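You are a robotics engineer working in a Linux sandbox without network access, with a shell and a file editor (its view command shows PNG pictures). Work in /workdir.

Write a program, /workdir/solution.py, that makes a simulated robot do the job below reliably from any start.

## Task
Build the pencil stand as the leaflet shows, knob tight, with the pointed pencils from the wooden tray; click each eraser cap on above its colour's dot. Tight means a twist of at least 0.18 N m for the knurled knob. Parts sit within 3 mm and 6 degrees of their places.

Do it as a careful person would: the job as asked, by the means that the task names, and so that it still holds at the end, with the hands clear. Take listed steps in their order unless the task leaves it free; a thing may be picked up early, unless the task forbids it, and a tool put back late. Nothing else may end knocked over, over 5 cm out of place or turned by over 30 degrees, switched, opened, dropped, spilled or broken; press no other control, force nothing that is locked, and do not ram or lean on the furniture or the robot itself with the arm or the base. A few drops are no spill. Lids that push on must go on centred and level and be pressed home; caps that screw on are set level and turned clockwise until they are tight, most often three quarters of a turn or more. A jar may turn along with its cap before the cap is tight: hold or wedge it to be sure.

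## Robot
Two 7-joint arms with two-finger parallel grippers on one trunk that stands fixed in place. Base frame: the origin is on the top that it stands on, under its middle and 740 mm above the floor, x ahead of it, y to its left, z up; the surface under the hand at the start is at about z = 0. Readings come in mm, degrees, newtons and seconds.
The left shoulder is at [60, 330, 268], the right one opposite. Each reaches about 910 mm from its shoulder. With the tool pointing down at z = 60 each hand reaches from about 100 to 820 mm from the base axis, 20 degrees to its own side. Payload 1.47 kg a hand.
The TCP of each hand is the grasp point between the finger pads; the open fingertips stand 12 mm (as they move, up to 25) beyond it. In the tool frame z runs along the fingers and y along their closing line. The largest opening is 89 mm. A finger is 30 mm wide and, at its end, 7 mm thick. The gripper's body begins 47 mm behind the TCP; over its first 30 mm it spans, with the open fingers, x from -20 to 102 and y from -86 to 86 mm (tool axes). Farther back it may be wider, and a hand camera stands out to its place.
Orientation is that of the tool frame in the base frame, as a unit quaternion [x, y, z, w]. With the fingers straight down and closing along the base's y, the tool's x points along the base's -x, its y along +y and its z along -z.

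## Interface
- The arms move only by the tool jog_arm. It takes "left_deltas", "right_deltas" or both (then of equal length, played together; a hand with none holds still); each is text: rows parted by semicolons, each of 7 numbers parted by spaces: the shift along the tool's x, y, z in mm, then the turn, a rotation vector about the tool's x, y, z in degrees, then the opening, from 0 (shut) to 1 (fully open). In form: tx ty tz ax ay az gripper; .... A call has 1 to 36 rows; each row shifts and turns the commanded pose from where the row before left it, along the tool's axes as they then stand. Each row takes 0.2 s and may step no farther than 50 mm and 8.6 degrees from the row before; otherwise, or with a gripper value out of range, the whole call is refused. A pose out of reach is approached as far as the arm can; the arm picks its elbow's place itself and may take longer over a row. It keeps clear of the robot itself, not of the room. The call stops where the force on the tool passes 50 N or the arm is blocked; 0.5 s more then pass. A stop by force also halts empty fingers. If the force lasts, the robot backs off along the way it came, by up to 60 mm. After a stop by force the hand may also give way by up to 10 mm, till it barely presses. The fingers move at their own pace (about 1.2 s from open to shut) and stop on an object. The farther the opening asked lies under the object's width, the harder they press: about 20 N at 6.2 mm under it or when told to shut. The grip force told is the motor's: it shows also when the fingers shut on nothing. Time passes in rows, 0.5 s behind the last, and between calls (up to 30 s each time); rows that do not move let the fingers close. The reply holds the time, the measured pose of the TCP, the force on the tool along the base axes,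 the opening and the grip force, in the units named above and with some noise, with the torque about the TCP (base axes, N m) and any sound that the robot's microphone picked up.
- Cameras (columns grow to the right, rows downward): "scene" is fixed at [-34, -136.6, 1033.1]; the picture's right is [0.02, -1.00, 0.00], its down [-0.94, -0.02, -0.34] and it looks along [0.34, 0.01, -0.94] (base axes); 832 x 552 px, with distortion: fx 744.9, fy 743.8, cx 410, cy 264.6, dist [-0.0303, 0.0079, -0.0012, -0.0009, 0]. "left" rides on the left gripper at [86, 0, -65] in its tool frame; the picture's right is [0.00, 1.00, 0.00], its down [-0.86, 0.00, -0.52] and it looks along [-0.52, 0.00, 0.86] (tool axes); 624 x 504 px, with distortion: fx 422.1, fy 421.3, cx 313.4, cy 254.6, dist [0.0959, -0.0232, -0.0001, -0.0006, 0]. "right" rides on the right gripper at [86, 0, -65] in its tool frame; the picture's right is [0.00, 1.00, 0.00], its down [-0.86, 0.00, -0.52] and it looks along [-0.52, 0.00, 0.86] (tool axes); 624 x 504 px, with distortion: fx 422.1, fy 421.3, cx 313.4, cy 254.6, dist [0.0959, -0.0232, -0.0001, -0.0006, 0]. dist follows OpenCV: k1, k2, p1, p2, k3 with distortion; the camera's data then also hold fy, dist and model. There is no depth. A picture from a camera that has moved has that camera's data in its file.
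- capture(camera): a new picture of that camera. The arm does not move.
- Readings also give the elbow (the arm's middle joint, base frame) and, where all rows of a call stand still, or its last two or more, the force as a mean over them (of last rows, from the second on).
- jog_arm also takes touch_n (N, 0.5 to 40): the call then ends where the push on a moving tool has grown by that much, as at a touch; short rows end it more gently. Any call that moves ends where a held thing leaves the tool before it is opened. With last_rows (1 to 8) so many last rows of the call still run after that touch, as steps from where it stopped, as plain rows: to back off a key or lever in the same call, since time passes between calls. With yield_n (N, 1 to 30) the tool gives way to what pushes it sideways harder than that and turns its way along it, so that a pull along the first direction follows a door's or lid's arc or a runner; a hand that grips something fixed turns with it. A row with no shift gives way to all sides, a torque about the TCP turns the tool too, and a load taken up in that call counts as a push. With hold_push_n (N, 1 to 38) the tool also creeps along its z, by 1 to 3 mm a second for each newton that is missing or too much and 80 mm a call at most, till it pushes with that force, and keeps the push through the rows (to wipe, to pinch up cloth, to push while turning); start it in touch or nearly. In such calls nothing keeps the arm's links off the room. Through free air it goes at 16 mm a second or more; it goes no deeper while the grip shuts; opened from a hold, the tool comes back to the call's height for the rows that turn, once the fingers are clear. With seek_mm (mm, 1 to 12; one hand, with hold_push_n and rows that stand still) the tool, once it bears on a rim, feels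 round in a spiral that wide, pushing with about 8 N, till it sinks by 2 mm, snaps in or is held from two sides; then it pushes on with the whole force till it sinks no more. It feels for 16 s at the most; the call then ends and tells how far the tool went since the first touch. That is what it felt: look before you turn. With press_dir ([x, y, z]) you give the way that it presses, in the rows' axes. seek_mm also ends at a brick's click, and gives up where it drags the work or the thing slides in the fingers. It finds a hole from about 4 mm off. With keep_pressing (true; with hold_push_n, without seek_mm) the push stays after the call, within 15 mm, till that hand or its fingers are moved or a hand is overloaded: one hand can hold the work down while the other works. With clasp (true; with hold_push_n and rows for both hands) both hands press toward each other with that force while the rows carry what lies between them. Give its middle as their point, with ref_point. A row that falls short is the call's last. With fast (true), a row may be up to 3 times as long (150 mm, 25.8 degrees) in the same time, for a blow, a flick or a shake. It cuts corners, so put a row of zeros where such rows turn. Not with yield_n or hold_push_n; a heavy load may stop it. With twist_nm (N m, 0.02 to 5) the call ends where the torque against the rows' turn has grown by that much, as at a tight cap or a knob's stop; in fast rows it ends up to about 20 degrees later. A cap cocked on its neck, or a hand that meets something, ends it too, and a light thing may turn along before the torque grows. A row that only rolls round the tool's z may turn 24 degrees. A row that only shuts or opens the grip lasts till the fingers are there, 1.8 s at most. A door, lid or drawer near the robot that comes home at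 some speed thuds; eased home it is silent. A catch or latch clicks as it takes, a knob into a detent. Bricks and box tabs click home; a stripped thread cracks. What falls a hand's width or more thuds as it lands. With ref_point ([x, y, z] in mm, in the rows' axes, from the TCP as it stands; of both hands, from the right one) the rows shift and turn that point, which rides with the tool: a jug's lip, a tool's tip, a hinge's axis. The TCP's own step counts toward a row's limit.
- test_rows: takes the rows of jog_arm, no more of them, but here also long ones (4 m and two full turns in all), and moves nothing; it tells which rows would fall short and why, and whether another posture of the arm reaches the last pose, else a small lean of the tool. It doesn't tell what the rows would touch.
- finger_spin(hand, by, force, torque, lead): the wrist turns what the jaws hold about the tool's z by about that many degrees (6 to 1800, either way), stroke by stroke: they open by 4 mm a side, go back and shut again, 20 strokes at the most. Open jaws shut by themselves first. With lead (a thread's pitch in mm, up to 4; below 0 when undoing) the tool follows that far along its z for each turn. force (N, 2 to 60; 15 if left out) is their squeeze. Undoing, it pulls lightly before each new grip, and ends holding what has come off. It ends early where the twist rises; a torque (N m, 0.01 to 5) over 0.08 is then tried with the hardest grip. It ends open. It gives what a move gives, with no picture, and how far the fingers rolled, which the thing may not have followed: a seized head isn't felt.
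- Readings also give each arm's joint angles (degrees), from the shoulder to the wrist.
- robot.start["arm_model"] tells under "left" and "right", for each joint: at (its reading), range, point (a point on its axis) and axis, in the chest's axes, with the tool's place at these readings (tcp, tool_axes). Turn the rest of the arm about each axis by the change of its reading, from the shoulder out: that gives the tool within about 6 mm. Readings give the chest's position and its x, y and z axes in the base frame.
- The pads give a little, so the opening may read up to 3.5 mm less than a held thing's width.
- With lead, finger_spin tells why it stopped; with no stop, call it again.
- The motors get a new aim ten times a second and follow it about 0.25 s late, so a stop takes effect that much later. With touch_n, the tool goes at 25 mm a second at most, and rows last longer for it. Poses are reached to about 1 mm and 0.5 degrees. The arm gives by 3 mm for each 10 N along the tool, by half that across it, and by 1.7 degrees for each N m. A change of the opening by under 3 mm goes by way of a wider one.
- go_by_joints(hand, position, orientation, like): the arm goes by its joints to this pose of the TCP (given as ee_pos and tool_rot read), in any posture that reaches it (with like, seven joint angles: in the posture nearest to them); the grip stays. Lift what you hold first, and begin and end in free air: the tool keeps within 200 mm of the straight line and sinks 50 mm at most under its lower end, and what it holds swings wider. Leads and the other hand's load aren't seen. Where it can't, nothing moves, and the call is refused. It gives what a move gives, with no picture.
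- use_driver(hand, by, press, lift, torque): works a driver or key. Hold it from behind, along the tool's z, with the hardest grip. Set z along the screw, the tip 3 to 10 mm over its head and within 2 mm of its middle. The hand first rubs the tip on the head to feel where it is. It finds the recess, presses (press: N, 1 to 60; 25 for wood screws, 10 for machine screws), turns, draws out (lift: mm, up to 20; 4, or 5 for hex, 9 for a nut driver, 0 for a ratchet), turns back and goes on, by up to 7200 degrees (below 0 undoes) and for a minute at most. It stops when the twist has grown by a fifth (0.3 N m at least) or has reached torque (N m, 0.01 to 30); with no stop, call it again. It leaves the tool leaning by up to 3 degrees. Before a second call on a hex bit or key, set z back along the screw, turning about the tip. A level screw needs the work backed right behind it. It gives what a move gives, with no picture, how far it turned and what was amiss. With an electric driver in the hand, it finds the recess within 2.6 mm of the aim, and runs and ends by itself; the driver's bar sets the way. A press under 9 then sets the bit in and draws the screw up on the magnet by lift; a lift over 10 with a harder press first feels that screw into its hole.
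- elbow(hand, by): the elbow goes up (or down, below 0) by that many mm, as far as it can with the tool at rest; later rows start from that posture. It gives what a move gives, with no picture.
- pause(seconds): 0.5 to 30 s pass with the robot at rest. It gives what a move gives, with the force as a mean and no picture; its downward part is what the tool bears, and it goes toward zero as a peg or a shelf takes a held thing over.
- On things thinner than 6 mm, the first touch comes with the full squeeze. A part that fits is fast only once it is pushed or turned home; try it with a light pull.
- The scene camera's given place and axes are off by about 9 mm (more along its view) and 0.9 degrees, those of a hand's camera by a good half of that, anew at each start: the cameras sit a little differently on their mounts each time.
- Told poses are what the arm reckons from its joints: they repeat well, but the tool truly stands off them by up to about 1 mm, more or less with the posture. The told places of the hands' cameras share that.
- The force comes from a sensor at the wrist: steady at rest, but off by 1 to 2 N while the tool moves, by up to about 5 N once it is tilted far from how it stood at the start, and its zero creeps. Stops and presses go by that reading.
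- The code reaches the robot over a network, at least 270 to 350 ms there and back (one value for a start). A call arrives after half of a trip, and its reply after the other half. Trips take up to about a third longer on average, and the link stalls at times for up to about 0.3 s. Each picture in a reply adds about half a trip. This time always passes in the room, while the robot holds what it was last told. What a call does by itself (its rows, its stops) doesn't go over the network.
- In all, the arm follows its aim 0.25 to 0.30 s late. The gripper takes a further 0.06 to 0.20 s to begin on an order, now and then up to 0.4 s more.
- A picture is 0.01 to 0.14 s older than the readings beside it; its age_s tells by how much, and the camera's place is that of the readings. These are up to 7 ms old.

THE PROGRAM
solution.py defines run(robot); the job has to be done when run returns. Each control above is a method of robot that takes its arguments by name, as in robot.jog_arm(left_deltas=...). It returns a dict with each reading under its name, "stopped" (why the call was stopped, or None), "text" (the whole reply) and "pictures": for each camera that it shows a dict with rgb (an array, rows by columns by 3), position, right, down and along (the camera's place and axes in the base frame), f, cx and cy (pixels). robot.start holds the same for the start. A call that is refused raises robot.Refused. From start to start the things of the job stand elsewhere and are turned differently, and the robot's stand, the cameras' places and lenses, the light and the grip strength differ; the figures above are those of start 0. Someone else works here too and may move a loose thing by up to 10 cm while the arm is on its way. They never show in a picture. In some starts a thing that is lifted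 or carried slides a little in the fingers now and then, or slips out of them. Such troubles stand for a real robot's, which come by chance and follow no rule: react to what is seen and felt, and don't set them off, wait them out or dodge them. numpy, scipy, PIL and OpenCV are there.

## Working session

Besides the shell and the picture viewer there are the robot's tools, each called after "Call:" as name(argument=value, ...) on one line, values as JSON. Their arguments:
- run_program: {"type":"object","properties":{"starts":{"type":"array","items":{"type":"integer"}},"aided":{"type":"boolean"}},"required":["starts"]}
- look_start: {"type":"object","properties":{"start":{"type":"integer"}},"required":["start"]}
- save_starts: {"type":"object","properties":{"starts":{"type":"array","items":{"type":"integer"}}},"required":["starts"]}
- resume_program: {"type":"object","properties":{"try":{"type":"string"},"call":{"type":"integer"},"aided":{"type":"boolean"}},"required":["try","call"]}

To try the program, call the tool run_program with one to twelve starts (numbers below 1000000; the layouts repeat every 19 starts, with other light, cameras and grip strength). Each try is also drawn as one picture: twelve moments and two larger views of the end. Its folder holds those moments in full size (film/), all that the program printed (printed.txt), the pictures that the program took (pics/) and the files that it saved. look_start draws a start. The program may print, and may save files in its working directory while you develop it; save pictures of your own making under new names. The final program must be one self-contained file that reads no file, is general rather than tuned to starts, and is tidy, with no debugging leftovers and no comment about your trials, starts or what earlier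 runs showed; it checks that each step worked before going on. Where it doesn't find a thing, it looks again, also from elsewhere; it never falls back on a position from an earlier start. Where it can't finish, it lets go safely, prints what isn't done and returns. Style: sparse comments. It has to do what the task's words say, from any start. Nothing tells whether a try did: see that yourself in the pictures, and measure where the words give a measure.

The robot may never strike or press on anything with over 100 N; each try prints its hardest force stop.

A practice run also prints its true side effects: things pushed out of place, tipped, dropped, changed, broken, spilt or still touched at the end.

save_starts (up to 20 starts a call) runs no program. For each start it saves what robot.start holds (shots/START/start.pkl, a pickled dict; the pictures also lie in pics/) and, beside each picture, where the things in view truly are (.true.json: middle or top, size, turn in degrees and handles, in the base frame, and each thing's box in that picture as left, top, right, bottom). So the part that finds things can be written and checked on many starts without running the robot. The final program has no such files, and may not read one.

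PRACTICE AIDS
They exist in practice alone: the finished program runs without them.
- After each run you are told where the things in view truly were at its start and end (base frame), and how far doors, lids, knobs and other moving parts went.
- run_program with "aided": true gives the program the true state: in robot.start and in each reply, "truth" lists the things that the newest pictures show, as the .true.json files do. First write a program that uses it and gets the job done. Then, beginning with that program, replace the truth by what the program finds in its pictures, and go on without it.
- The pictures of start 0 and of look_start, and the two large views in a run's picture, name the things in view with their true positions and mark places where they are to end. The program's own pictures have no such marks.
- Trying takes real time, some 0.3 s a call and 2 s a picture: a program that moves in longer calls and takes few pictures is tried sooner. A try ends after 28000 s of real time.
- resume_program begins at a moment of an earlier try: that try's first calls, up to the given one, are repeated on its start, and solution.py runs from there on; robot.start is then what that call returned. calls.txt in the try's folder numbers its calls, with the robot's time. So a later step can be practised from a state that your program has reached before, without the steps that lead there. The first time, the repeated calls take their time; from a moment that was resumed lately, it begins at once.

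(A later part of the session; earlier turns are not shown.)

```bash
cd /workdir && cat src/g_cell.py src/h_grip.py
```

```text
# ---------------------------------------------------------------- the work cell

def grid(*ranges):
    return np.array(np.meshgrid(*ranges), float).reshape(len(ranges), -1)


class Cell:
    """Both hands, the room and what the cameras have shown of it."""

    def __init__(self, robot):
        self.robot, self.room = robot, Room()
        self.left, self.right = Hand(robot, "left", self.room), Hand(robot, "right", self.room)
        self.left.other, self.right.other = self.right, self.left
        self.hands = [self.left, self.right]
        self.room.put("mast", (5, 0), 75, 140)
        self.room.put("pole", (-30, 0), 45, 1100)
        for hand in self.hands:
            self.room.put(hand.side, hand.chain.shoulder, 62, 330)
            outward = np.sign(hand.chain.shoulder[1]) * 100
            hand.parking = hand.chain.solve(Pose(at_height(hand.chain.shoulder, 400) + 400 * towards(outward),
                                                 tool_axes(outward)))[0][0]
        self.room.put_box("scene camera", Pose(robot.start["pictures"]["scene"]["position"]), vec(20, 20, 20))
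        self.room.put_box("unseen", Pose((400, 0, 0)), vec(600, 2000, 125))
        self.room.put_box("leaflet", Pose((900, 0, 0)), vec(330, 2000, 270))
        self.spots = grid(np.arange(0, 701, 35), np.arange(-805, 850, 35), 13).T
        self.seen = np.zeros(len(self.spots))
        self.views, self.visited = [], set()
        self.base = self.bearings = self.board = self.tray = None
        self.places, self.stale, self.refuted, self.taken = {}, {}, [], []

    def use(self, hand):
        """Gets the other hand out of the way, unless it holds a part."""
        if not hand.other.holding:
            self.park(hand.other)
        return hand

    def park(self, hand):
        if not hand.parked:
            hand.go(hand.chain.pose(hand.parking)[0], hand.parking)
            hand.parked = True

    def covered(self, tools, spots):
        """Which spots each of the tool poses would show."""
        eyes = tools.p + tools.axes @ CAMERA_PLACE
        local = (spots - eyes[:, None]) @ (tools.axes @ CAMERA_AXES)
        across, down = np.abs(local[..., 0] / local[..., 2]), local[..., 1] / local[..., 2]
        shown = (local[..., 2] > 0) & (np.abs(down) < 0.52) & (across < np.where(down < 0.17, 0.65, 0.3))
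        shown &= np.linalg.norm(local, axis=2) < 600
        screens = [(Pose((x, y, 0)), vec(radius + 8, radius + 8, top + 15))
                   for name, (x, y, radius, top) in self.room.cylinders.items() if name in ("left", "right", "mast", "discs")]
        for pose, half in screens + [self.room.boxes["leaflet"]] * (self.base is not None):
            shown &= ~crosses_box(pose.inverse()(eyes)[:, None], pose.inverse()(spots), np.zeros(3), half)
        return shown

    def survey(self, wanted, times=1, most=8, least=1, until=None):
        """Takes pictures from above till the wanted spots have been seen so many times."""
        azimuth, radius, turn, lean = grid(np.arange(-90, 120, 18), (300, 400, 480), (0, -90, 90, -150, 150), (10, 31, 48))
        options = {}
        for hand in self.hands:
            outward = azimuth * np.sign(hand.chain.shoulder[1])
            tools = Pose(at_height(hand.chain.shoulder, 345) + radius[:, None] * towards(outward), tool_axes(outward + turn, lean))
            q, ease, clear = hand.postures(tools, gap=FULL_GAP)
            options[hand] = tools, q, self.covered(tools, self.spots) & ((ease > 5) & (clear > 22))[:, None]
        for _ in range(most):
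            need = wanted * (self.seen < times)
            gains = {hand: (shown @ need.astype(float)) * (1 - np.abs(q - hand.q).max(1) / 900) * (0.6 if hand.parked else 1)
                     for hand, (_, q, shown) in options.items()}
            for hand, k in self.visited:
                gains[hand][k] = 0
            hand = max(self.hands, key=lambda hand: gains[hand].max())
            k = gains[hand].argmax()
            if gains[hand][k] < least:
                break
            tool, q, shown = (value[k] for value in options[hand])
            self.visited.add((hand, k))
            self.use(hand).go(tool, q)
            hand.set_fingers(FULL_GAP)
            self.views.append(hand.look())
            self.seen += shown
            if until and until(self.views[-1]):
                return True
        return False

    def viewpoint(self, hand, target, distance, pitch, heading=None, unlike=()):
        """A reachable, clear pose from which the hand's camera sees the target, near to the wishes."""
        headings, pitches, distances = grid(np.arange(0, 360, 15), pitch + vec(0, -14, 14), distance * vec(1, 1.3))
        tools = viewpoints(target, distances, headings, pitches)
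        q, ease, clear = hand.postures(tools, load=hand.load())
        cost = np.abs(q - hand.q).max(1) / 6 if heading is None else np.abs(wrap(headings - heading)) / 2
        cost += np.abs(pitches - pitch) + 100 * (distances / distance - 1) - np.minimum(ease, 15) - np.minimum(clear, 25)
        for tool in unlike:
            cost += np.maximum(70 - np.abs(wrap(headings - bearing(tool.axes[:, 1]) - 90)), 0)
        cost[~self.covered(tools, target[None])[:, 0]] += 150
        cost[(ease < 0) | (clear < 8)] = np.inf
        k = cost.argmin()
        if not np.isfinite(cost[k]):
            raise Trouble(f"the {hand.side} camera can't be aimed at {np.round(target)}")
        return tools[k], q[k]

    def look_at(self, hand, target, distance, pitch, **wishes):
        self.use(hand).go(*self.viewpoint(hand, target, distance, pitch, **wishes))
        return hand.look()

    def find_stand(self):
        def shows_base(view):
            self.base, self.bearings = find_base(view) or (None, None)
            return self.base

        middle = (np.abs(self.spots[:, 0] - 300) < 160) & (np.abs(self.spots[:, 1]) < 450)
        searches = (middle, 1), (middle, 2), (np.ones(len(middle), bool), 3)
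        if not any(self.survey(wanted, times, until=shows_base) for wanted, times in searches):
            raise Trouble("the base wasn't found")

    def kit_spots(self, beyond=0):
        aside = self.spots[:, 1] - self.base.p[1]
        behind = (self.spots[:, 0] > self.base.p[0] + 290) & (np.abs(aside + 30) < 170)
        tray = (aside < -230) & (np.abs(self.spots[:, 0] - 300) > 190 + beyond)
        return (aside > -440 - beyond) & (aside < 480 + beyond) & ~behind & ~tray

    def furnish(self):
        """Puts the leaflet, the stand and the neighbouring benches into the room."""
        leaflet = find_leaflet(self.views, self.base)
        margin = 50 if not leaflet else 2 if self.left.base or self.right.base else 12
        slope = (leaflet or Pose(self.base.p + vec(230, -30, 0))) * Pose((0, 0, 0), turned(vec(0, -LEAFLET_SLOPE, 0)))
        half = vec(LEAFLET_HEIGHT / 2, LEAFLET_WIDTH / 2, 90)
        self.room.put_box("leaflet", slope * Pose(half * (1, 0, -1)), half + margin)
        for side, near in ((1, 560), (-1, 680)):
            y = self.base.p[1] + side * (near + 400)
            self.room.put_box(f"bench {side}", Pose((450, y, 0)), vec(300, 400, 130))
            self.room.put_box(f"easel {side}", Pose((760, y + side * 60, 0)), vec(220, 400, 270))
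        self.room.put("base", self.base.p, 77, BASE_TOP)
        self.room.put("post", self.base.p, 12, STUD_TOP)
        self.room.put_box("unseen", Pose((400, 0, 0)), vec(600, 2000, 42))

    def calibrate(self, hand):
        """Finds how the hand's camera sits on its mount, from the base's dots seen from all round."""
        outward, views, dots = bearing(self.base.p - hand.chain.shoulder), [], []
        for turn, pitch, distance in ((-140, 31, 235), (-70, 3, 250), (0, 50, 240), (70, 24, 300), (140, 38, 235)):
            with suppress(Trouble):
                views.append(self.look_at(hand, self.base.p + 15 * UP, distance, pitch, heading=outward + turn))
        for view in views:
            for colour, angle in self.bearings.items():
                place = self.base(DOT_CIRCLE * towards(angle) + BASE_TOP * UP)
                dots += [(view, angle, view.project(p)) for p in view.blobs(view.mask(colour), BASE_TOP, 110, 300)
                         if np.linalg.norm(p - place) < 35]
        self.views += views
        if len(dots) < 12:
            return

        def placed(x):
            hand.mount = x[:7].copy()
            return self.base.nudged(vec(x[7], x[8], -self.base.p[2], 0, 0, x[9]))

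        def residuals(x):
            base = placed(x)
            misses = [view.project(base(DOT_CIRCLE * towards(angle) + BASE_TOP * UP)) - pixel for view, angle, pixel in dots]
            return np.r_[np.concatenate(misses), x[:7] / MOUNT_SPREAD]

        rough = placed(least_squares(residuals, np.zeros(10), loss="soft_l1").x)
        base, support = fit(views, DOTS, rough, (10, 10, 0, 0, 0, 3), mount=True)
        note("calibrated", hand.side, hand.mount, base.p, base.yaw, support)
        if support > 0.4:
            self.base = hand.base = base
        for view in self.views:
            view.layers.clear()

    def explore(self):
        self.find_stand()
        for least in (12, 8):
            self.survey(self.kit_spots(), most=4, least=least)
            self.furnish()
        for hand in sorted(self.hands, key=lambda hand: hand.parked):
            self.calibrate(hand)
        self.furnish()
        self.board = find_board(self.views)
        if self.board:
            self.room.put_box("board", self.board.raised(5), BOARD_HALF)
            for k in range(6):
                self.room.put(f"peg {k}", self.board(vec(36.3 * (k - 2.5), 0, 0)), 2.8, 18)
        self.spot_tray(self.views)
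        for kind in PARTS:
            self.spot(kind, 0.45)

    def spot_tray(self, views):
        """Finds the tray by the row of pencils in it."""
        for view in sorted(views, key=lambda view: -view.mask("yellow").sum())[:4]:
            pencils = [pose for pose, *_ in find_pencils(view)]
            if len(pencils) >= 3:
                way = np.median([pose.axes[:, 2] for pose in pencils], 0)
                row = Pose.upright(at_height(np.mean([PENCIL.middle(pose) for pose in pencils], 0), 0), bearing(way))
                near = [view for view in views if view.shows(row.p)]
                tries = [row * Pose((0, y, 0)) for y in np.arange(-80, 81, 16)]
                score, pose = search(near, TRAY, tries, 8)[0]
                note("tray", len(pencils), score, pose.p, pose.yaw)
                if score > 0.3:
                    self.tray = fit(near, TRAY, pose, (3, 3, 0, 0, 0, 2))[0]
                    self.room.put_box("tray", self.tray.raised(TRAY_TOP / 2), TRAY_HALF)
                    self.room.put_box("pencils", self.tray.raised(TRAY_TOP), vec(97, 117, 4))
                    return True
        return False

    def levels(self, p):
        """The heights on which a small part near p may rest."""
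        levels = [0.0]
        if self.board and (np.abs(self.board.inverse()(p)) < BOARD_HALF + 10)[:2].all():
            levels.append(10.0)
        if np.linalg.norm((p - self.base.p)[:2]) < 85:
            levels.append(BASE_TOP)
        return levels

    def put(self, kind, pose):
        self.places[kind] = pose
        if kind.radius > 50:
            self.room.put(kind.name, pose.p, kind.radius, pose.p[2] + 14)
            self.room.put(kind.name + " hub", pose.p, 17, pose.p[2] + kind.height)
        elif kind is SIGN or pose.tilt > 20:
            self.room.put_box(kind.name, pose * Pose(UP * kind.height / 2), np.ptp(kind.shape.vertices, axis=0) / 2)
        else:
            self.room.put(kind.name, pose.p, kind.radius, pose.p[2] + kind.height)

    def remove(self, kind):
        self.places.pop(kind, None)
        self.room.drop(kind.name)
        self.room.drop(kind.name + " hub")

    def recognise(self, views, kind, p, radius, fallen):
        """As match, but none where the other brass part fits better."""
        score, pose = match(views, kind, p, radius, self.levels(p) if kind.radius < 50 else [0.0], fallen)
        rival = {SPACER: KNOB, KNOB: SPACER}.get(kind)
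        if rival and score > 0.3 and max(match(views, rival, p, radius, self.levels(p), way)[0] for way in {False, fallen}) > score:
            return 0.0, None
        return score, pose

    def spot(self, kind, least, newest=None):
        """Looks for the part in the pictures that still hold for it."""
        views, spots = self.views[self.stale.get(kind, 0):], []
        if kind is PENCIL:
            return self.spot_pencil([newest] if newest else views[::-1])
        free = ["unseen", "base", "discs", "board", "bench 1", "bench -1", *[f"peg {k}" for k in range(6)]]
        free += [part.name + end for part in PARTS for end in ("", " hub")]
        for p in [p for view in ([newest] if newest else views) for p in patches(view, kind)]:
            wrong = sum(part is kind and np.linalg.norm((p - place)[:2]) < 20 for part, place in self.refuted)
            if (wrong < 2 and all(np.linalg.norm(p - known) > 9 for known in spots) and -40 < p[0] < 760
                    and abs(p[1] - self.base.p[1]) < 620 and self.room.distance(np.r_[p, 0][None], free) > -4):
                spots.append(p)
        best = 0.0, None
        for fallen in (False, True):
            for p in spots if best[0] < 0.65 else ():
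                near = best_views(views, kind, p)
                score, pose = self.recognise(near, kind, p, 10, fallen)
                score *= (0.9 if len(near) < 2 else 1) * (0.7 if p[1] - self.base.p[1] > 470 else 1)
                best = (score, pose) if score > best[0] else best
        note("spot", kind.name, len(spots), best[0], best[1] and (kind.middle(best[1]), best[1].tilt))
        if best[0] > least:
            self.put(kind, best[1])
        return best[0] > least

    def pointed_pencils(self, view):
        """Those that lie in the tray or on the table."""
        def over_tray(pose):
            return bool(self.tray) and (np.abs(self.tray.inverse()(PENCIL.middle(pose))) < TRAY_HALF)[:2].all()

        return [pose for z in (TRAY_TOP, PENCIL.radius) for pose, pointed, *_ in find_pencils(view, z)
                if pointed and over_tray(pose) == (z == TRAY_TOP)]

    def spot_pencil(self, views):
        for view in views:
            for pose in self.pointed_pencils(view) if view.mask("yellow").sum() > 600 else ():
                if all(np.linalg.norm(PENCIL.middle(pose) - p) > 12 or self.views.index(view) >= when for p, when in self.taken):
                    self.put(PENCIL, pose)
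                    return True
        return False

    def lose(self, kind, p):
        """Forgets where the part was, and all pictures of it so far."""
        self.remove(kind)
        self.stale[kind] = len(self.views)
        self.refuted.append((kind, p))
        self.seen[:] = 0
        self.visited.clear()

    def locate(self, kind):
        """The part's pose; if that isn't known it is looked for, first near its last place."""
        if kind not in self.places:
            self.spot(kind, 0.45)
        last = [p for part, p in self.refuted if part is kind][-1:]
        nearby = [(np.linalg.norm((self.spots - p)[:, :2], axis=1) < 170, 1, 0.55) for p in last]
        for wanted, times, least in [*nearby, (self.kit_spots(), 1, 0.55), (self.kit_spots(120), 2, 0.42)]:
            if kind not in self.places:
                self.survey(wanted, times, until=lambda view: self.spot(kind, least, view)) or self.spot(kind, least - 0.1)
        if kind not in self.places:
            raise Trouble(f"the {kind.name} wasn't found")
        return self.places[kind]


# ---------------------------------------------------------------- taking parts

HOVER = 58.0


def grasps(kind, pose, floor):
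    """Tool poses for gripping the part, how wide it is there, and a cost for each pose."""
    low, high = kind.band
    point = pose(UP * (low + high) / 2)
    if pose.tilt < 20:
        width, depth = kind.width, (high - low) / 2
        turn, lean, aside, shy = grid(np.arange(0, 360, 180 if kind is SIGN else 15), kind.leans, (0, -7, 7), (0, 0.45))
        heading, cost = pose.yaw + turn, np.abs(lean - kind.leans[0]) / 2
        if kind in CAPS:
            cost += np.abs(wrap(turn - 90, 180)) / 15
    else:
        width, depth = 2 * kind.radius, min(point[2] - floor - 1.5, 7)
        turn, lean, aside, shy = grid((0, 180), (-35, -25, -12, 0, 12, 25, 35, 45, 55), (0, -4, 4), (0,))
        heading, cost = bearing(pose.axes[:, 2]) + turn, 0 * lean
    sin, cos, depth = np.abs(np.sin(np.radians(lean))), np.cos(np.radians(lean)), depth * (1 - shy)
    inward = np.clip(0.45 * depth / (sin + 1e-6), 4.5, 15) + aside
    beyond = (depth - inward * sin) / cos
    local = np.c_[(inward - 15) * np.where(lean < 0, -1, 1), 0 * lean, fingertip(width) - beyond]
    tools = Pose(point, tool_axes(heading, lean)) * Pose(-local)
    good = (inward > 4) & (beyond > 0.5)
    return tools[good], width, (cost + np.abs(aside) + 25 * shy)[good]


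class Plan:
    """How a hand takes a part, and the pose in which it is to end."""

    def __init__(self, cost, hand, tool, width, opening, goal):
        self.cost, self.hand, self.tool, self.width, self.opening, self.goal = cost, hand, tool, width, opening, goal


class Picker(Cell):
    """Finds, takes and carries parts."""

    def rate(self, hand, tools, rise, **options):
        """A cost for the hand's standing at each pose and that far above it; infinite where it can't."""
        _, first, same = np.unique(np.round(np.c_[tools.p, 50 * tools.axes.reshape(-1, 9)]), axis=0,
                                   return_index=True, return_inverse=True)
        q, ease, clear = hand.postures(tools[first], **options)
        good = (ease > 0) & (clear > 0)
        if good.any():
            above, reached = hand.chain.solve(tools[first][good].raised(rise), q[good])
            ease[good] = np.where(reached, np.minimum(ease[good], hand.chain.ease(above)), -99)
        cost = np.maximum(20 - ease, 0) / 2 + 2 * np.maximum(6 - clear, 0) ** 1.5 + np.maximum(15 - clear, 0) / 3
        return np.where((ease > 0) & (clear > 0), cost + np.abs(q[:, 6]) / 60 + np.abs(q[:, 4]) / 15, np.inf)[same.ravel()]

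    def choose(self, kind, pose, seat, hands):
        floor = max(z for z in self.levels(pose.p) if z < kind.middle(pose)[2])
        tools, width, costs = grasps(kind, pose, floor)
        best = None
        for hand in hands:
            options = dict(skip=[kind.name, kind.name + " hub", "unseen", "pencils"], floor=floor)
            rates = [self.rate(hand, tools, HOVER, gap=width + spare, **options) + extra for spare, extra in ((15, 0), (7, 6))]
            picks = costs + np.min(rates, 0)
            order = [k for k in np.argsort(picks)[:60] if np.isfinite(picks[k])]
            if not order:
                continue
            goals, extra = seat.poses(hand)
            i, j = grid(order, range(len(extra))).astype(int)
            ends = goals[j] * (pose.inverse() * tools[i])
            total = picks[i] + extra[j] + self.rate(hand, ends, seat.rise, gap=width + 8, skip=seat.skip) + 4 * hand.parked
            k = total.argmin()
            if total[k] < (best.cost if best else np.inf):
                opening = width + (15 if rates[0][i[k]] <= rates[1][i[k]] else 7)
                best = Plan(total[k], hand, tools[i[k]], width, opening, goals[j[k]])
        return best

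    def sight(self, view, kind, near):
        """The part's pose if the picture shows it near the expected one."""
        middle = kind.middle(near)
        if kind is PENCIL:
            return next((pose for pose in self.pointed_pencils(view) if np.linalg.norm(kind.middle(pose) - middle) < 14), None)
        for fallen in (near.tilt > 20, near.tilt <= 20):
            score, pose = self.recognise([view], kind, middle, 14, fallen)
            note("sight", kind.name, fallen, score, pose and pose.p)
            if score > 0.42:
                return pose
        return None

    def refine(self, views, kind, pose):
        spin = 8 if kind.period or pose.tilt > 20 else 0
        pose, support = fit(views, kind.shape, pose, (3, 3, 0.4 * len(views) ** 2, 0, 0, spin), reaches=(6, 3, 2))
        note("refined", kind.name, kind.middle(pose), pose.yaw, pose.tilt, support); truth("", kind, pose)
        return pose if support > 0.3 else None

    def approach(self, kind, seat):
        """Brings a hand over the part, looking at it from two sides; gives the plan and the part's pose."""
        hands = self.hands
        for _ in range(5):
            pose = self.locate(kind)
            plan = self.choose(kind, pose, seat, hands) or self.choose(kind, pose, seat, self.hands)
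            if not plan:
                return None, pose
            hand, hands = plan.hand, [plan.hand]
            distance, pitch = (260, 14) if kind is PENCIL else (170 + 1.5 * kind.radius, 42)
            self.use(hand).go(*self.viewpoint(hand, kind.middle(pose), distance, pitch, unlike=[plan.tool]))
            hand.set_fingers(plan.opening)
            self.views.append(hand.look())
            seen = self.sight(self.views[-1], kind, pose)
            if seen:
                pose = self.refine(self.views[-1:], kind, seen) or seen
                self.put(kind, pose)
                plan = self.choose(kind, pose, seat, hands)
                if not plan:
                    continue
                hand.go(plan.tool.raised(HOVER))
                hand.set_fingers(plan.opening)
                self.views.append(hand.look())
                exact = self.refine(self.views[-2:], kind, pose)
                if exact and np.linalg.norm(exact.p - pose.p) < 5:
                    self.put(kind, exact)
                    plan.tool = exact * pose.inverse() * plan.tool
                    return plan, exact
            self.lose(kind, kind.middle(pose))
            self.stale[kind] -= 1
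        raise Trouble(f"the {kind.name} wasn't found again")

    def grip(self, plan, kind, pose):
        """Goes down from above the part and closes on it; tells whether the hand holds it."""
        hand = plan.hand
        clear = max(kind.height if pose.tilt < 20 else 0, 12) + 4
        if hand.slide(plan.tool.raised(clear)) and hand.slide(plan.tool, step=3, touch_n=5):
            hand.set_fingers(0)
            note("gripped", hand.gap, plan.width, hand.now.p - plan.tool.p)
            if -min(4, plan.width / 2) < hand.gap - plan.width < 2:
                hand.holding, hand.grip_gap = kind, hand.gap
                hand.held = Pose((hand.now.inverse() * pose).p * (1, 0, 1), (plan.tool.inverse() * pose).axes)
                self.remove(kind)
                if kind is PENCIL:
                    self.taken.append((kind.middle(pose), len(self.views)))
                return True
            hand.set_fingers(plan.opening)
        hand.slide(plan.tool.raised(HOVER))
        return False

    def regard(self, hand):
        """Takes a picture and corrects where the part sits in the fingers."""
        view, kind = hand.look(), hand.holding
        pose, support = fit([view], kind.shape, hand.part(), (3, 1, 3, 1, 4, 1 if kind.period else 0),
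                            reaches=(10, 5, 2.5, 2), frame=hand.now.axes)
        held = hand.now.inverse() * pose
        note("in hand", held.p - hand.held.p, rotvec_of(held.axes @ hand.held.axes.T), support, hand.gap)
        truth("held", kind, hand.part(), hand)
        return view

    def take(self, kind, seat):
        for _ in range(4):
            plan, pose = self.approach(kind, seat)
            if not plan:
                raise Trouble(f"no hand can take the {kind.name}")
            if self.grip(plan, kind, pose):
                plan.hand.slide(plan.tool.raised(HOVER))
                self.regard(plan.hand)
                return plan
        raise Trouble(f"the {kind.name} couldn't be gripped")

    def release(self, hand, rise):
        hand.holding = None
        hand.set_fingers(hand.gap + 8)
        hand.slide(hand.aim.raised(rise))
```

```bash
cd /workdir && cat src/j_job.py dev/rec.py dev/full.py dev/common.py
```

```text
# ---------------------------------------------------------------- the job

PECKS = np.vstack([np.zeros(3), ring(1.3, 0, count=6)[[0, 3, 1, 4, 2, 5]], ring(2.4, 0, count=9, first=20)])
GUIDE_TOP, PENCIL_FOOT, CAP_DEPTH = 80.0, 17.5, 11.6
TIGHT = 0.27


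class Seat:
    """A place on the stand, with the turns that a part may have there; it enters from that far above."""

    def __init__(self, cell, place, spins, entry, skip=(), costs=0.0):
        self.cell, self.place, self.spins, self.entry = cell, place, np.array(spins, float), entry
        self.costs, self.rise = costs + 0 * self.spins, entry + 26
        self.skip = ["unseen", "base", "discs", *skip]

    def poses(self, hand):
        return self.cell.base_for(hand) * Pose.upright(np.tile(self.place, (len(self.spins), 1)), self.spins), self.costs


class Builder(Picker):
    """The leaflet's steps."""

    def __init__(self, robot):
        super().__init__(robot)
        self.holes, self.pencils = {}, {}

    def base_for(self, hand):
        return hand.base or self.base

    def mount(self, kind, seat, insert):
        """Brings the part to its seat and inserts it, till that has worked."""
        for _ in range(5):
            try:
                plan = self.take(kind, seat)
                hand = plan.hand
                for _ in range(3):
                    hand.go((plan.goal * hand.held.inverse()).raised(seat.rise))
                    if insert(hand, plan.goal, self.regard(hand)):
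                        return hand
                    hand.slide((plan.goal * hand.held.inverse()).raised(seat.rise))
                raise Trouble(f"the {kind.name} doesn't go on")
            except Dropped:
                hand = next(hand for hand in self.hands if hand.holding)
                hand.holding = None
                note("DROPPED", hand.now.p)
                self.lose(kind, kind.middle(hand.part()))
        raise Trouble(f"the {kind.name} keeps slipping out")

    def lower(self, hand, goal, entry, home, force, stuck=None):
        """Lowers the held part till it touches less than home above its goal; off a rim it tries again beside."""
        tool = goal * hand.held.inverse()
        hand.slide(tool.raised(entry + 4))
        tool.p += at_height(goal.p - hand.part().p, 0)
        height = entry + 1
        for offset in PECKS:
            aside = Pose(tool.p + offset, tool.axes)
            hand.slide(aside.raised(height + 3))
            hand.slide(aside.raised(-4), step=3 if height > 20 else 2, touch_n=force)
            height = hand.part().p[2] - goal.p[2]
            note("lowered", offset, hand.part().p - goal.p)
            if height < home:
                return True
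            if stuck and height > stuck:
                return False
            hand.slide(hand.aim.raised(3))
        return False

    def check(self, view, kind, goal):
        pose, support = fit([view], kind.shape, goal, (0.7, 0.7, 3, 0, 0, 3 if kind.period else 0), reaches=(6, 3, 2))
        note("check", kind.name, pose.p - goal.p, wrap(pose.yaw - goal.yaw), support); truth("placed", kind, goal)
        return pose

    def stack(self, kind, z):
        def insert(hand, goal, _):
            if not self.lower(hand, goal, STUD_TOP - z, 7, 5):
                return False
            self.release(hand, STUD_TOP + 15 - z)
            self.check(hand.look(), kind, goal)
            return True

        self.mount(kind, Seat(self, z * UP, np.arange(0, 360, kind.period or 15), STUD_TOP - z, ["post"]), insert)
        if kind.radius > 50:
            self.room.put("discs", self.base.p, 57, z + 14)
        self.room.put("post", self.base.p, 16, STUD_TOP)

    def screw_knob(self):
        def insert(hand, goal, _):
            if not self.lower(hand, goal, 10, 9.2, 5):
                return False
            hand.holding = None
            for _ in range(3):
                reply = hand.read(self.robot.finger_spin(hand=hand.side, by=1440, force=15, torque=TIGHT, lead=1.25))
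                hand.aim, hand.opening = hand.now, hand.gap
                if "twist" in (reply["stopped"] or ""):
                    break
            hand.slide(hand.aim.raised(45))
            self.check(hand.look(), KNOB, goal)
            return True

        self.mount(KNOB, Seat(self, 114 * UP, np.arange(0, 360, 15), 10, ["post"]), insert)
        self.room.put("post", self.base.p, 16, 130)
        self.room.put("pin", self.base.p, 4, 139)

    def push_sign(self):
        def insert(hand, goal, _):
            if not self.lower(hand, goal, 9, 4, 6):
                return False
            hand.press(8)
            self.release(hand, 50)
            self.check(hand.look(), SIGN, goal)
            return True

        self.mount(SIGN, Seat(self, 130 * UP, (0, 180), 9, ["post", "pin"]), insert)
        self.room.put_box("pin", self.base.raised(85), vec(19, 3, 85))

    def measure_guide(self):
        hand, views = self.right, []
        for _ in range(2):
            views.append(self.look_at(hand, self.base.p + GUIDE_TOP * UP, 250, 25, unlike=[view.tool for view in views]))
        pose, support = fit(views, GUIDE.shape, self.base_for(hand).raised(68), (1, 1, 0.7, 0, 0, 3), reaches=(6, 3, 2))
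        guide = self.base_for(hand).inverse() * pose
        note("guide", guide.p, guide.yaw, support)
        self.holes = {colour: at_height(guide(HOLE_CIRCLE * towards(angle)), PENCIL_FOOT) for colour, angle in self.bearings.items()}

    def stand_pencil(self, colour):
        def insert(hand, goal, _):
            if not self.lower(hand, goal, GUIDE_TOP - PENCIL_FOOT, 7, 2.5, stuck=55):
                return False
            self.release(hand, 35)
            hand.look(); truth("placed", PENCIL, goal)
            return True

        self.mount(PENCIL, Seat(self, self.holes[colour], np.arange(0, 360, 15), GUIDE_TOP - PENCIL_FOOT), insert)
        self.room.put(f"{colour} pencil", self.base(self.holes[colour]), 8, PENCIL_FOOT + PENCIL.height + 2)

    def find_top(self, view, colour):
        foot = self.base_for(view.hand)(self.holes[colour])
        leans = [Pose(foot, turned(lean)) for lean in grid(np.arange(-3, 3.1, 0.5), np.arange(-3, 3.1, 0.5), 0).T]
        score, pose = search([view], PENCIL.shape, leans, 0)[0]
        pose, support = fit([view], PENCIL.shape, pose, (1, 1, 0.3, 1, 1, 0), keep=lambda _, points: points[:, 2] > GUIDE_TOP + 5)
        note("top", score, support, pose.p - foot, pose.tilt, pose(UP * PENCIL.height) - foot); truth("", PENCIL, pose)
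        return pose

    def click_cap(self, kind):
        def insert(hand, goal, view):
            top = self.find_top(view, kind.tone)(UP * (PENCIL.height - CAP_DEPTH))
            goal = Pose(top, goal.axes)
            if not self.lower(hand, goal, CAP_DEPTH, 4, 6):
                return False
            if not hand.heard():
                hand.press(9)
            self.release(hand, 45)
            self.check(hand.look(), kind, goal)
            return True

        place, spins = self.holes[kind.tone] + UP * (PENCIL.height - CAP_DEPTH), np.arange(0, 360, 15)
        self.mount(kind, Seat(self, place, spins, CAP_DEPTH, [f"{kind.tone} pencil"], 12.0 * (spins % 180 != 0)), insert)
        self.room.put(f"{kind.tone} pencil", self.base(place), 11, place[2] + kind.height + 2)

    def steps(self):
        """Each step's name, with the function and the arguments that do it."""
        yield "finding the kit", self.explore
        for kind, z in ((SOCKET, BASE_TOP), (SPACER, 42.0), (GUIDE, 68.0), (COLLAR, 94.0)):
            yield f"the {kind.name}", self.stack, kind, z
        yield "the knob", self.screw_knob
        yield "the sign", self.push_sign
        yield "measuring the guide disc", self.measure_guide
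        for colour in sorted(COLOURS, key=lambda colour: -np.linalg.norm(self.base(self.holes[colour]) - self.right.chain.shoulder)):
            yield f"the {colour} pencil", self.stand_pencil, colour
        for kind in CAPS:
            yield f"the {kind.name}", self.click_cap, kind

import pickle, traceback, time, os
COUNT=[0]; TAG=['']; LOG=open('log.txt','w'); CALLS=[0]; LAST={}
np.set_printoptions(precision=2,suppress=True,linewidth=200,legacy='1.25')
def log(*a): print(*a,file=LOG,flush=True)
def _caller():
    return [f.name for f in traceback.extract_stack()[:-2] if f.filename.endswith('solution.py') and f.name not in ('run','_look','call','jog','reach','_run') and f.name[0]!='<']
def _look(h):
    h.rest()
    r=h.robot.capture(camera=h.side)
    COUNT[0]+=1
    tag=TAG[0] or (_caller() or ['x'])[-1]
    held=getattr(h,'held',None)
    pickle.dump(dict(pic=r['pictures'][h.side],side=h.side,tcp=h.now.p,tool=h.now.axes,gap=h.gap,q=h.q,mount=h.mount,truth=r.get('truth'),call=CALLS[0],new=1,held=held and (held.p,held.axes)),open('v_%03d_%s.pkl'%(COUNT[0],tag),'wb'))
    log('   view',COUNT[0],tag,'call',CALLS[0]); LAST['truth']=r.get('truth')
    v=View(r['pictures'][h.side],h); v.number=COUNT[0]
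    return v
Hand.look=_look
class Done(BaseException): pass
class Logged:
    def __init__(s,r,replay=None,upto=10**9):
        s._r=r; s.tape=None; s.upto=upto; s.out=open('rec.pkl','wb')
        s.Refused=r.Refused if r else type('Refused',(Exception,),{})
        if replay: s.tape=open(replay+'/rec.pkl','rb'); s.start=pickle.load(s.tape)
        else: s.start=r.start
        pickle.dump(s.start,s.out)
    def __getattr__(s,name):
        def call(**k):
            side=k.get('hand') or k.get('camera') or ('left' if 'left_deltas' in k else 'right' if 'right_deltas' in k else LAST.get('side','left')); LAST['side']=side
            short={a:(np.round(v,1).tolist() if isinstance(v,list) else v if not a.endswith('deltas') else '%dx[%s]'%(v.count(';')+1,' '.join('%g'%round(float(x),2) for x in v.split(';')[0].split()))) for a,v in k.items() if a not in('hand','orientation')}
            if s.tape and CALLS[0]<s.upto:
                try: n,r=pickle.load(s.tape)
                except EOFError: raise Done()
                if n!=name: log('REPLAY MISMATCH',CALLS[0],n,name); print('REPLAY MISMATCH',CALLS[0],n,name); raise Done()
            elif s._r is None: raise Done()
            else:
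                try: r=getattr(s._r,name)(**k)
                except s.Refused as e: r=str(e)
            pickle.dump((name,r),s.out); s.out.flush()
            if isinstance(r,str): log('REFUSED',name,side,short,r); raise s.Refused(r)
            CALLS[0]+=1
            if name not in ('capture','test_rows') and not (name=='pause' and 'rest' in _caller()):
                extra=(r.get('stopped') or '').replace('the force on the tool changed by as much as was asked','TOUCH').split('; the commanded pose')[0]
                for l in r['text'].split('\n'):
                    if not l.startswith(('time_s','left_','right_','chest','stopped')) and 'joints allow' not in l: extra+=' | '+l
                log(CALLS[0],'%.0fs'%r['time_s'],'/'.join(_caller()[-2:]),side[0],*([short['position'],np.round(short.get('like',[])).astype(int).tolist()] if name=='go_by_joints' else [(name if name!='jog_arm' else '')+str(short).replace("'",'').replace('left_deltas: ','').replace('right_deltas: ','')]),'->',np.round(r[side+'_ee_pos'],1).tolist(),'F',r[side+'_wrist_force'],'Tz',r[side+'_wrist_torque'][2],'gap',r[side+'_finger_gap'],extra)
            return r
        return call
def note(*a): log('  #',*[round(float(v),2) if isinstance(v,(float,np.floating)) else v for v in a])
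class _P(pickle.Pickler):
    def persistent_id(s,o):
        if isinstance(o,Logged): return ('robot',)
        if isinstance(o,Kind): return ('kind',o.name)
        if isinstance(o,type) and globals().get(o.__name__) is o: return ('class',o.__name__)
def checkpoint(job,name):
    job.calls=CALLS[0]; keep=[v.layers for v in job.views]
    for v in job.views: v.layers={}
    with open('cp_%s.pkl'%name,'wb') as f: _P(f).dump(job)
    for v,l in zip(job.views,keep): v.layers=l
    log('CHECKPOINT',name,CALLS[0])
def restore(robot,path):
    class U(pickle.Unpickler):
        def persistent_load(s,i):
            return robot if i[0]=='robot' else globals()[i[1]] if i[0]=='class' else [k for k in PARTS+[PENCIL] if k.name==i[1]][0]
    job=U(open(path,'rb')).load(); CALLS[0]=getattr(job,'calls',280); return job
def truth(tag,kind,pose,hand=None):
    word={'knob':'knob','sign':'sign','pencil':'pointed'}.get(kind.name,'cap' if kind in CAPS else kind.name)
    c=[t for t in LAST.get('truth') or [] if word in t['name']]
    if c:
        m=kind.middle(pose); t=min(c,key=lambda t:np.linalg.norm(t['centre']-m)); d=t['centre']-m
        log('   TRUE',tag,kind.name,t['centre'],'yaw',t['yaw'],'tilt',t['tilt'],'err',np.round(d,1),*(['tool',np.round(d@hand.now.axes,1),'SLIP' if np.linalg.norm(d)>2 else ''] if hand else []))

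def run(robot):
    robot=Logged(robot); t0=time.time()
    try:
        job=restore(robot,RESUME) if RESUME else Builder(robot)
        for n,(name,step,*args) in enumerate(job.steps()):
            if n<getattr(job,'done',0): continue
            log('STEP',n,name,'real %.0f cpu %.0f'%(time.time()-t0,time.process_time()))
            step(*args); job.done=n+1; checkpoint(job,str(n+1))
            if n+1==STOP: break
        for h in job.hands: job.park(h)
        log('FINISHED real %.0f cpu %.0f'%(time.time()-t0,time.process_time()))
    except Exception:
        traceback.print_exc(file=LOG); traceback.print_exc()
import sys, pickle, glob, json, os, time
exec(''.join(open(f).read() for f in sorted(glob.glob('/workdir/src/[a-z]_*.py'))))
np.set_printoptions(precision=2,suppress=True,linewidth=200)
class FakeHand:
    def __init__(s,side): s.side=side; s.mount=np.zeros(7); s.load=None
def loadview(f,hands):
    d=pickle.load(open(f,'rb'))
    h=hands.setdefault(d['side'],FakeHand(d['side']))
    h.tcp,h.tool,h.gap=d['tcp'],d['tool'],d['gap']
    if 'new' not in d:
        p=d['pic']; h.tcp=np.array(p['position'])-np.array([p['right'],p['down'],p['along']]).T@CAMERA_AXES.T@CAMERA_PLACE
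    if 'mount' in d and not getattr(h,'fixed',0): h.mount=np.r_[d['mount'],0][:7]
    h.now=Pose(h.tcp,h.tool); v=View(d['pic'],h); v.d=d; v.name=f
    return v
def draw(view,items,centre=None,half=70,sc=3,gamma=0.75,label=''):
    im=(255*(view.rgb[:,:,::-1]/255.)**gamma).astype(np.uint8)
    if centre is None: o=np.zeros(2); im=cv2.resize(im,None,fx=sc,fy=sc,interpolation=cv2.INTER_CUBIC)
    else:
        o=np.round(view.project(centre))-half
        im=cv2.getRectSubPix(im,(2*half+1,2*half+1),tuple(map(float,o+half))); im=cv2.resize(im,None,fx=sc,fy=sc,interpolation=cv2.INTER_CUBIC)
    for sh,pose in items:
        m=sh.marks(view,pose)
        for u in view.project(pose(sh.points(m))):
            cv2.circle(im,tuple(int(v) for v in np.round(((u-o+.5)*sc-.5)*16)),16 if sc>1.5 else 8,(255,255,0),-1,cv2.LINE_AA,4)
    cv2.putText(im,label,(3,12),0,0.4,(0,255,255),1)
    return im
def sheet(ims,out,cols):
    h=max(i.shape[0] for i in ims); w=max(i.shape[1] for i in ims)
    ims=[np.pad(i,((0,h-i.shape[0]),(0,w-i.shape[1]),(0,0))) for i in ims]
    while len(ims)%cols: ims.append(ims[0]*0)
    cv2.imwrite(out,np.vstack([np.hstack(ims[k:k+cols]) for k in range(0,len(ims),cols)]))
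def note(*a): print('  #',*[round(float(v),2) if isinstance(v,(float,np.floating)) else v for v in a])
```

```bash
cd /workdir && ls runs | tail -12; ls runs/015*4* | head -50; cat tmp/e2.py; cat tmp/sv.py; ls shots | head -30
```

```text
007_start7
008_start1
009_start1
010_start0
011_start0
012_start0
013_start0
014_start0
015_start1
015_start2
015_start3
015_start4
calls.txt
cp_1.pkl
cp_10.pkl
cp_11.pkl
cp_12.pkl
cp_13.pkl
cp_14.pkl
cp_15.pkl
cp_16.pkl
cp_17.pkl
cp_18.pkl
cp_19.pkl
cp_2.pkl
cp_20.pkl
cp_3.pkl
cp_4.pkl
cp_5.pkl
cp_6.pkl
cp_7.pkl
cp_8.pkl
cp_9.pkl
film
film.png
log.txt
pics
printed.txt
rec.pkl
solution.py
v_001_survey.pkl
v_002_survey.pkl
v_003_survey.pkl
v_004_survey.pkl
v_005_survey.pkl
v_006_survey.pkl
v_007_look_at.pkl
v_008_look_at.pkl
v_009_look_at.pkl
v_010_look_at.pkl
v_011_look_at.pkl
v_012_look_at.pkl
v_013_look_at.pkl
v_014_look_at.pkl
v_015_look_at.pkl
v_016_look_at.pkl
v_017_approach.pkl
v_018_approach.pkl
v_019_regard.pkl
v_020_regard.pkl
v_021_insert.pkl
v_022_approach.pkl
exec(open('/workdir/dev/common.py').read())
ERASER=Shape([lathe((3.25,-6.5),(3.25,0))],[ring(3.1,0)])
hands={}; ims=[]
for f,xy in zip(open('tmp/l.txt').read().split()+['runs/014_start0/v_001_x.pkl'],[(320,-139),(358,-117),(358,-73),(320,-51),(282,-73),(282,-117),(358,-73)]):
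    if not os.path.exists(f): f=glob.glob('runs/014_start0/v_001*')[0]
    v=loadview(f,hands)
    sc,p=search([v],ERASER,[Pose((*xy,207.5))],8)[0]
    q,s=fit([v],ERASER,p,(1.5,1.5,0,0,0,0),reaches=(3,2))
    h,sa,va=v.hsv(); px=v.project(q(np.vstack([ring(1.5,0,count=8),ring(1.5,-4,count=4)])))
    print(round(sc,2),round(s,2),p.p-[*xy,0],q.p-[*xy,0],[np.percentile(v.at(l,px),[0,50,100]) for l in (wrap(h),sa,va)])
    ims.append(draw(v,[(ERASER,q)],q.p,25,4.4))
sheet(ims,'tmp/a.png',7)
import sys, cv2, numpy as np, pickle, glob, os
def load(f): return pickle.load(open(f,'rb'))
def show(files,out='tmp/a.png',cols=2,scale=1.0,crop=None):
    ims=[]
    for f in files:
        i=(load(f)['pic']['rgb'][:,:,::-1] if f.endswith('pkl') else cv2.imread(f))
        if crop: i=i[crop[0]:crop[1],crop[2]:crop[3]]
        i=cv2.resize(i,None,fx=scale,fy=scale,interpolation=cv2.INTER_CUBIC if scale>1 else cv2.INTER_AREA)
        cv2.putText(i,f[5:-4].replace('pics/',''),(3,14),0,0.45,(0,255,255),1); ims.append(i)
    h=max(i.shape[0] for i in ims); w=max(i.shape[1] for i in ims)
    ims=[np.pad(i,((0,h-i.shape[0]),(0,w-i.shape[1]),(0,0))) for i in ims]
    while len(ims)%cols: ims.append(ims[0]*0)
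    cv2.imwrite(out,np.vstack([np.hstack(ims[k:k+cols]) for k in range(0,len(ims),cols)]))
if __name__=='__main__':
    crop=None; a=sys.argv[1:]
    if a[0]=='-c': crop=[int(v) for v in a[1].split(',')]; a=a[2:]
    show(a[3:],a[0],int(a[1]),float(a[2]),crop)
0
1
10
11
12
13
14
15
16
17
18
2
3
4
5
6
7
8
9
```

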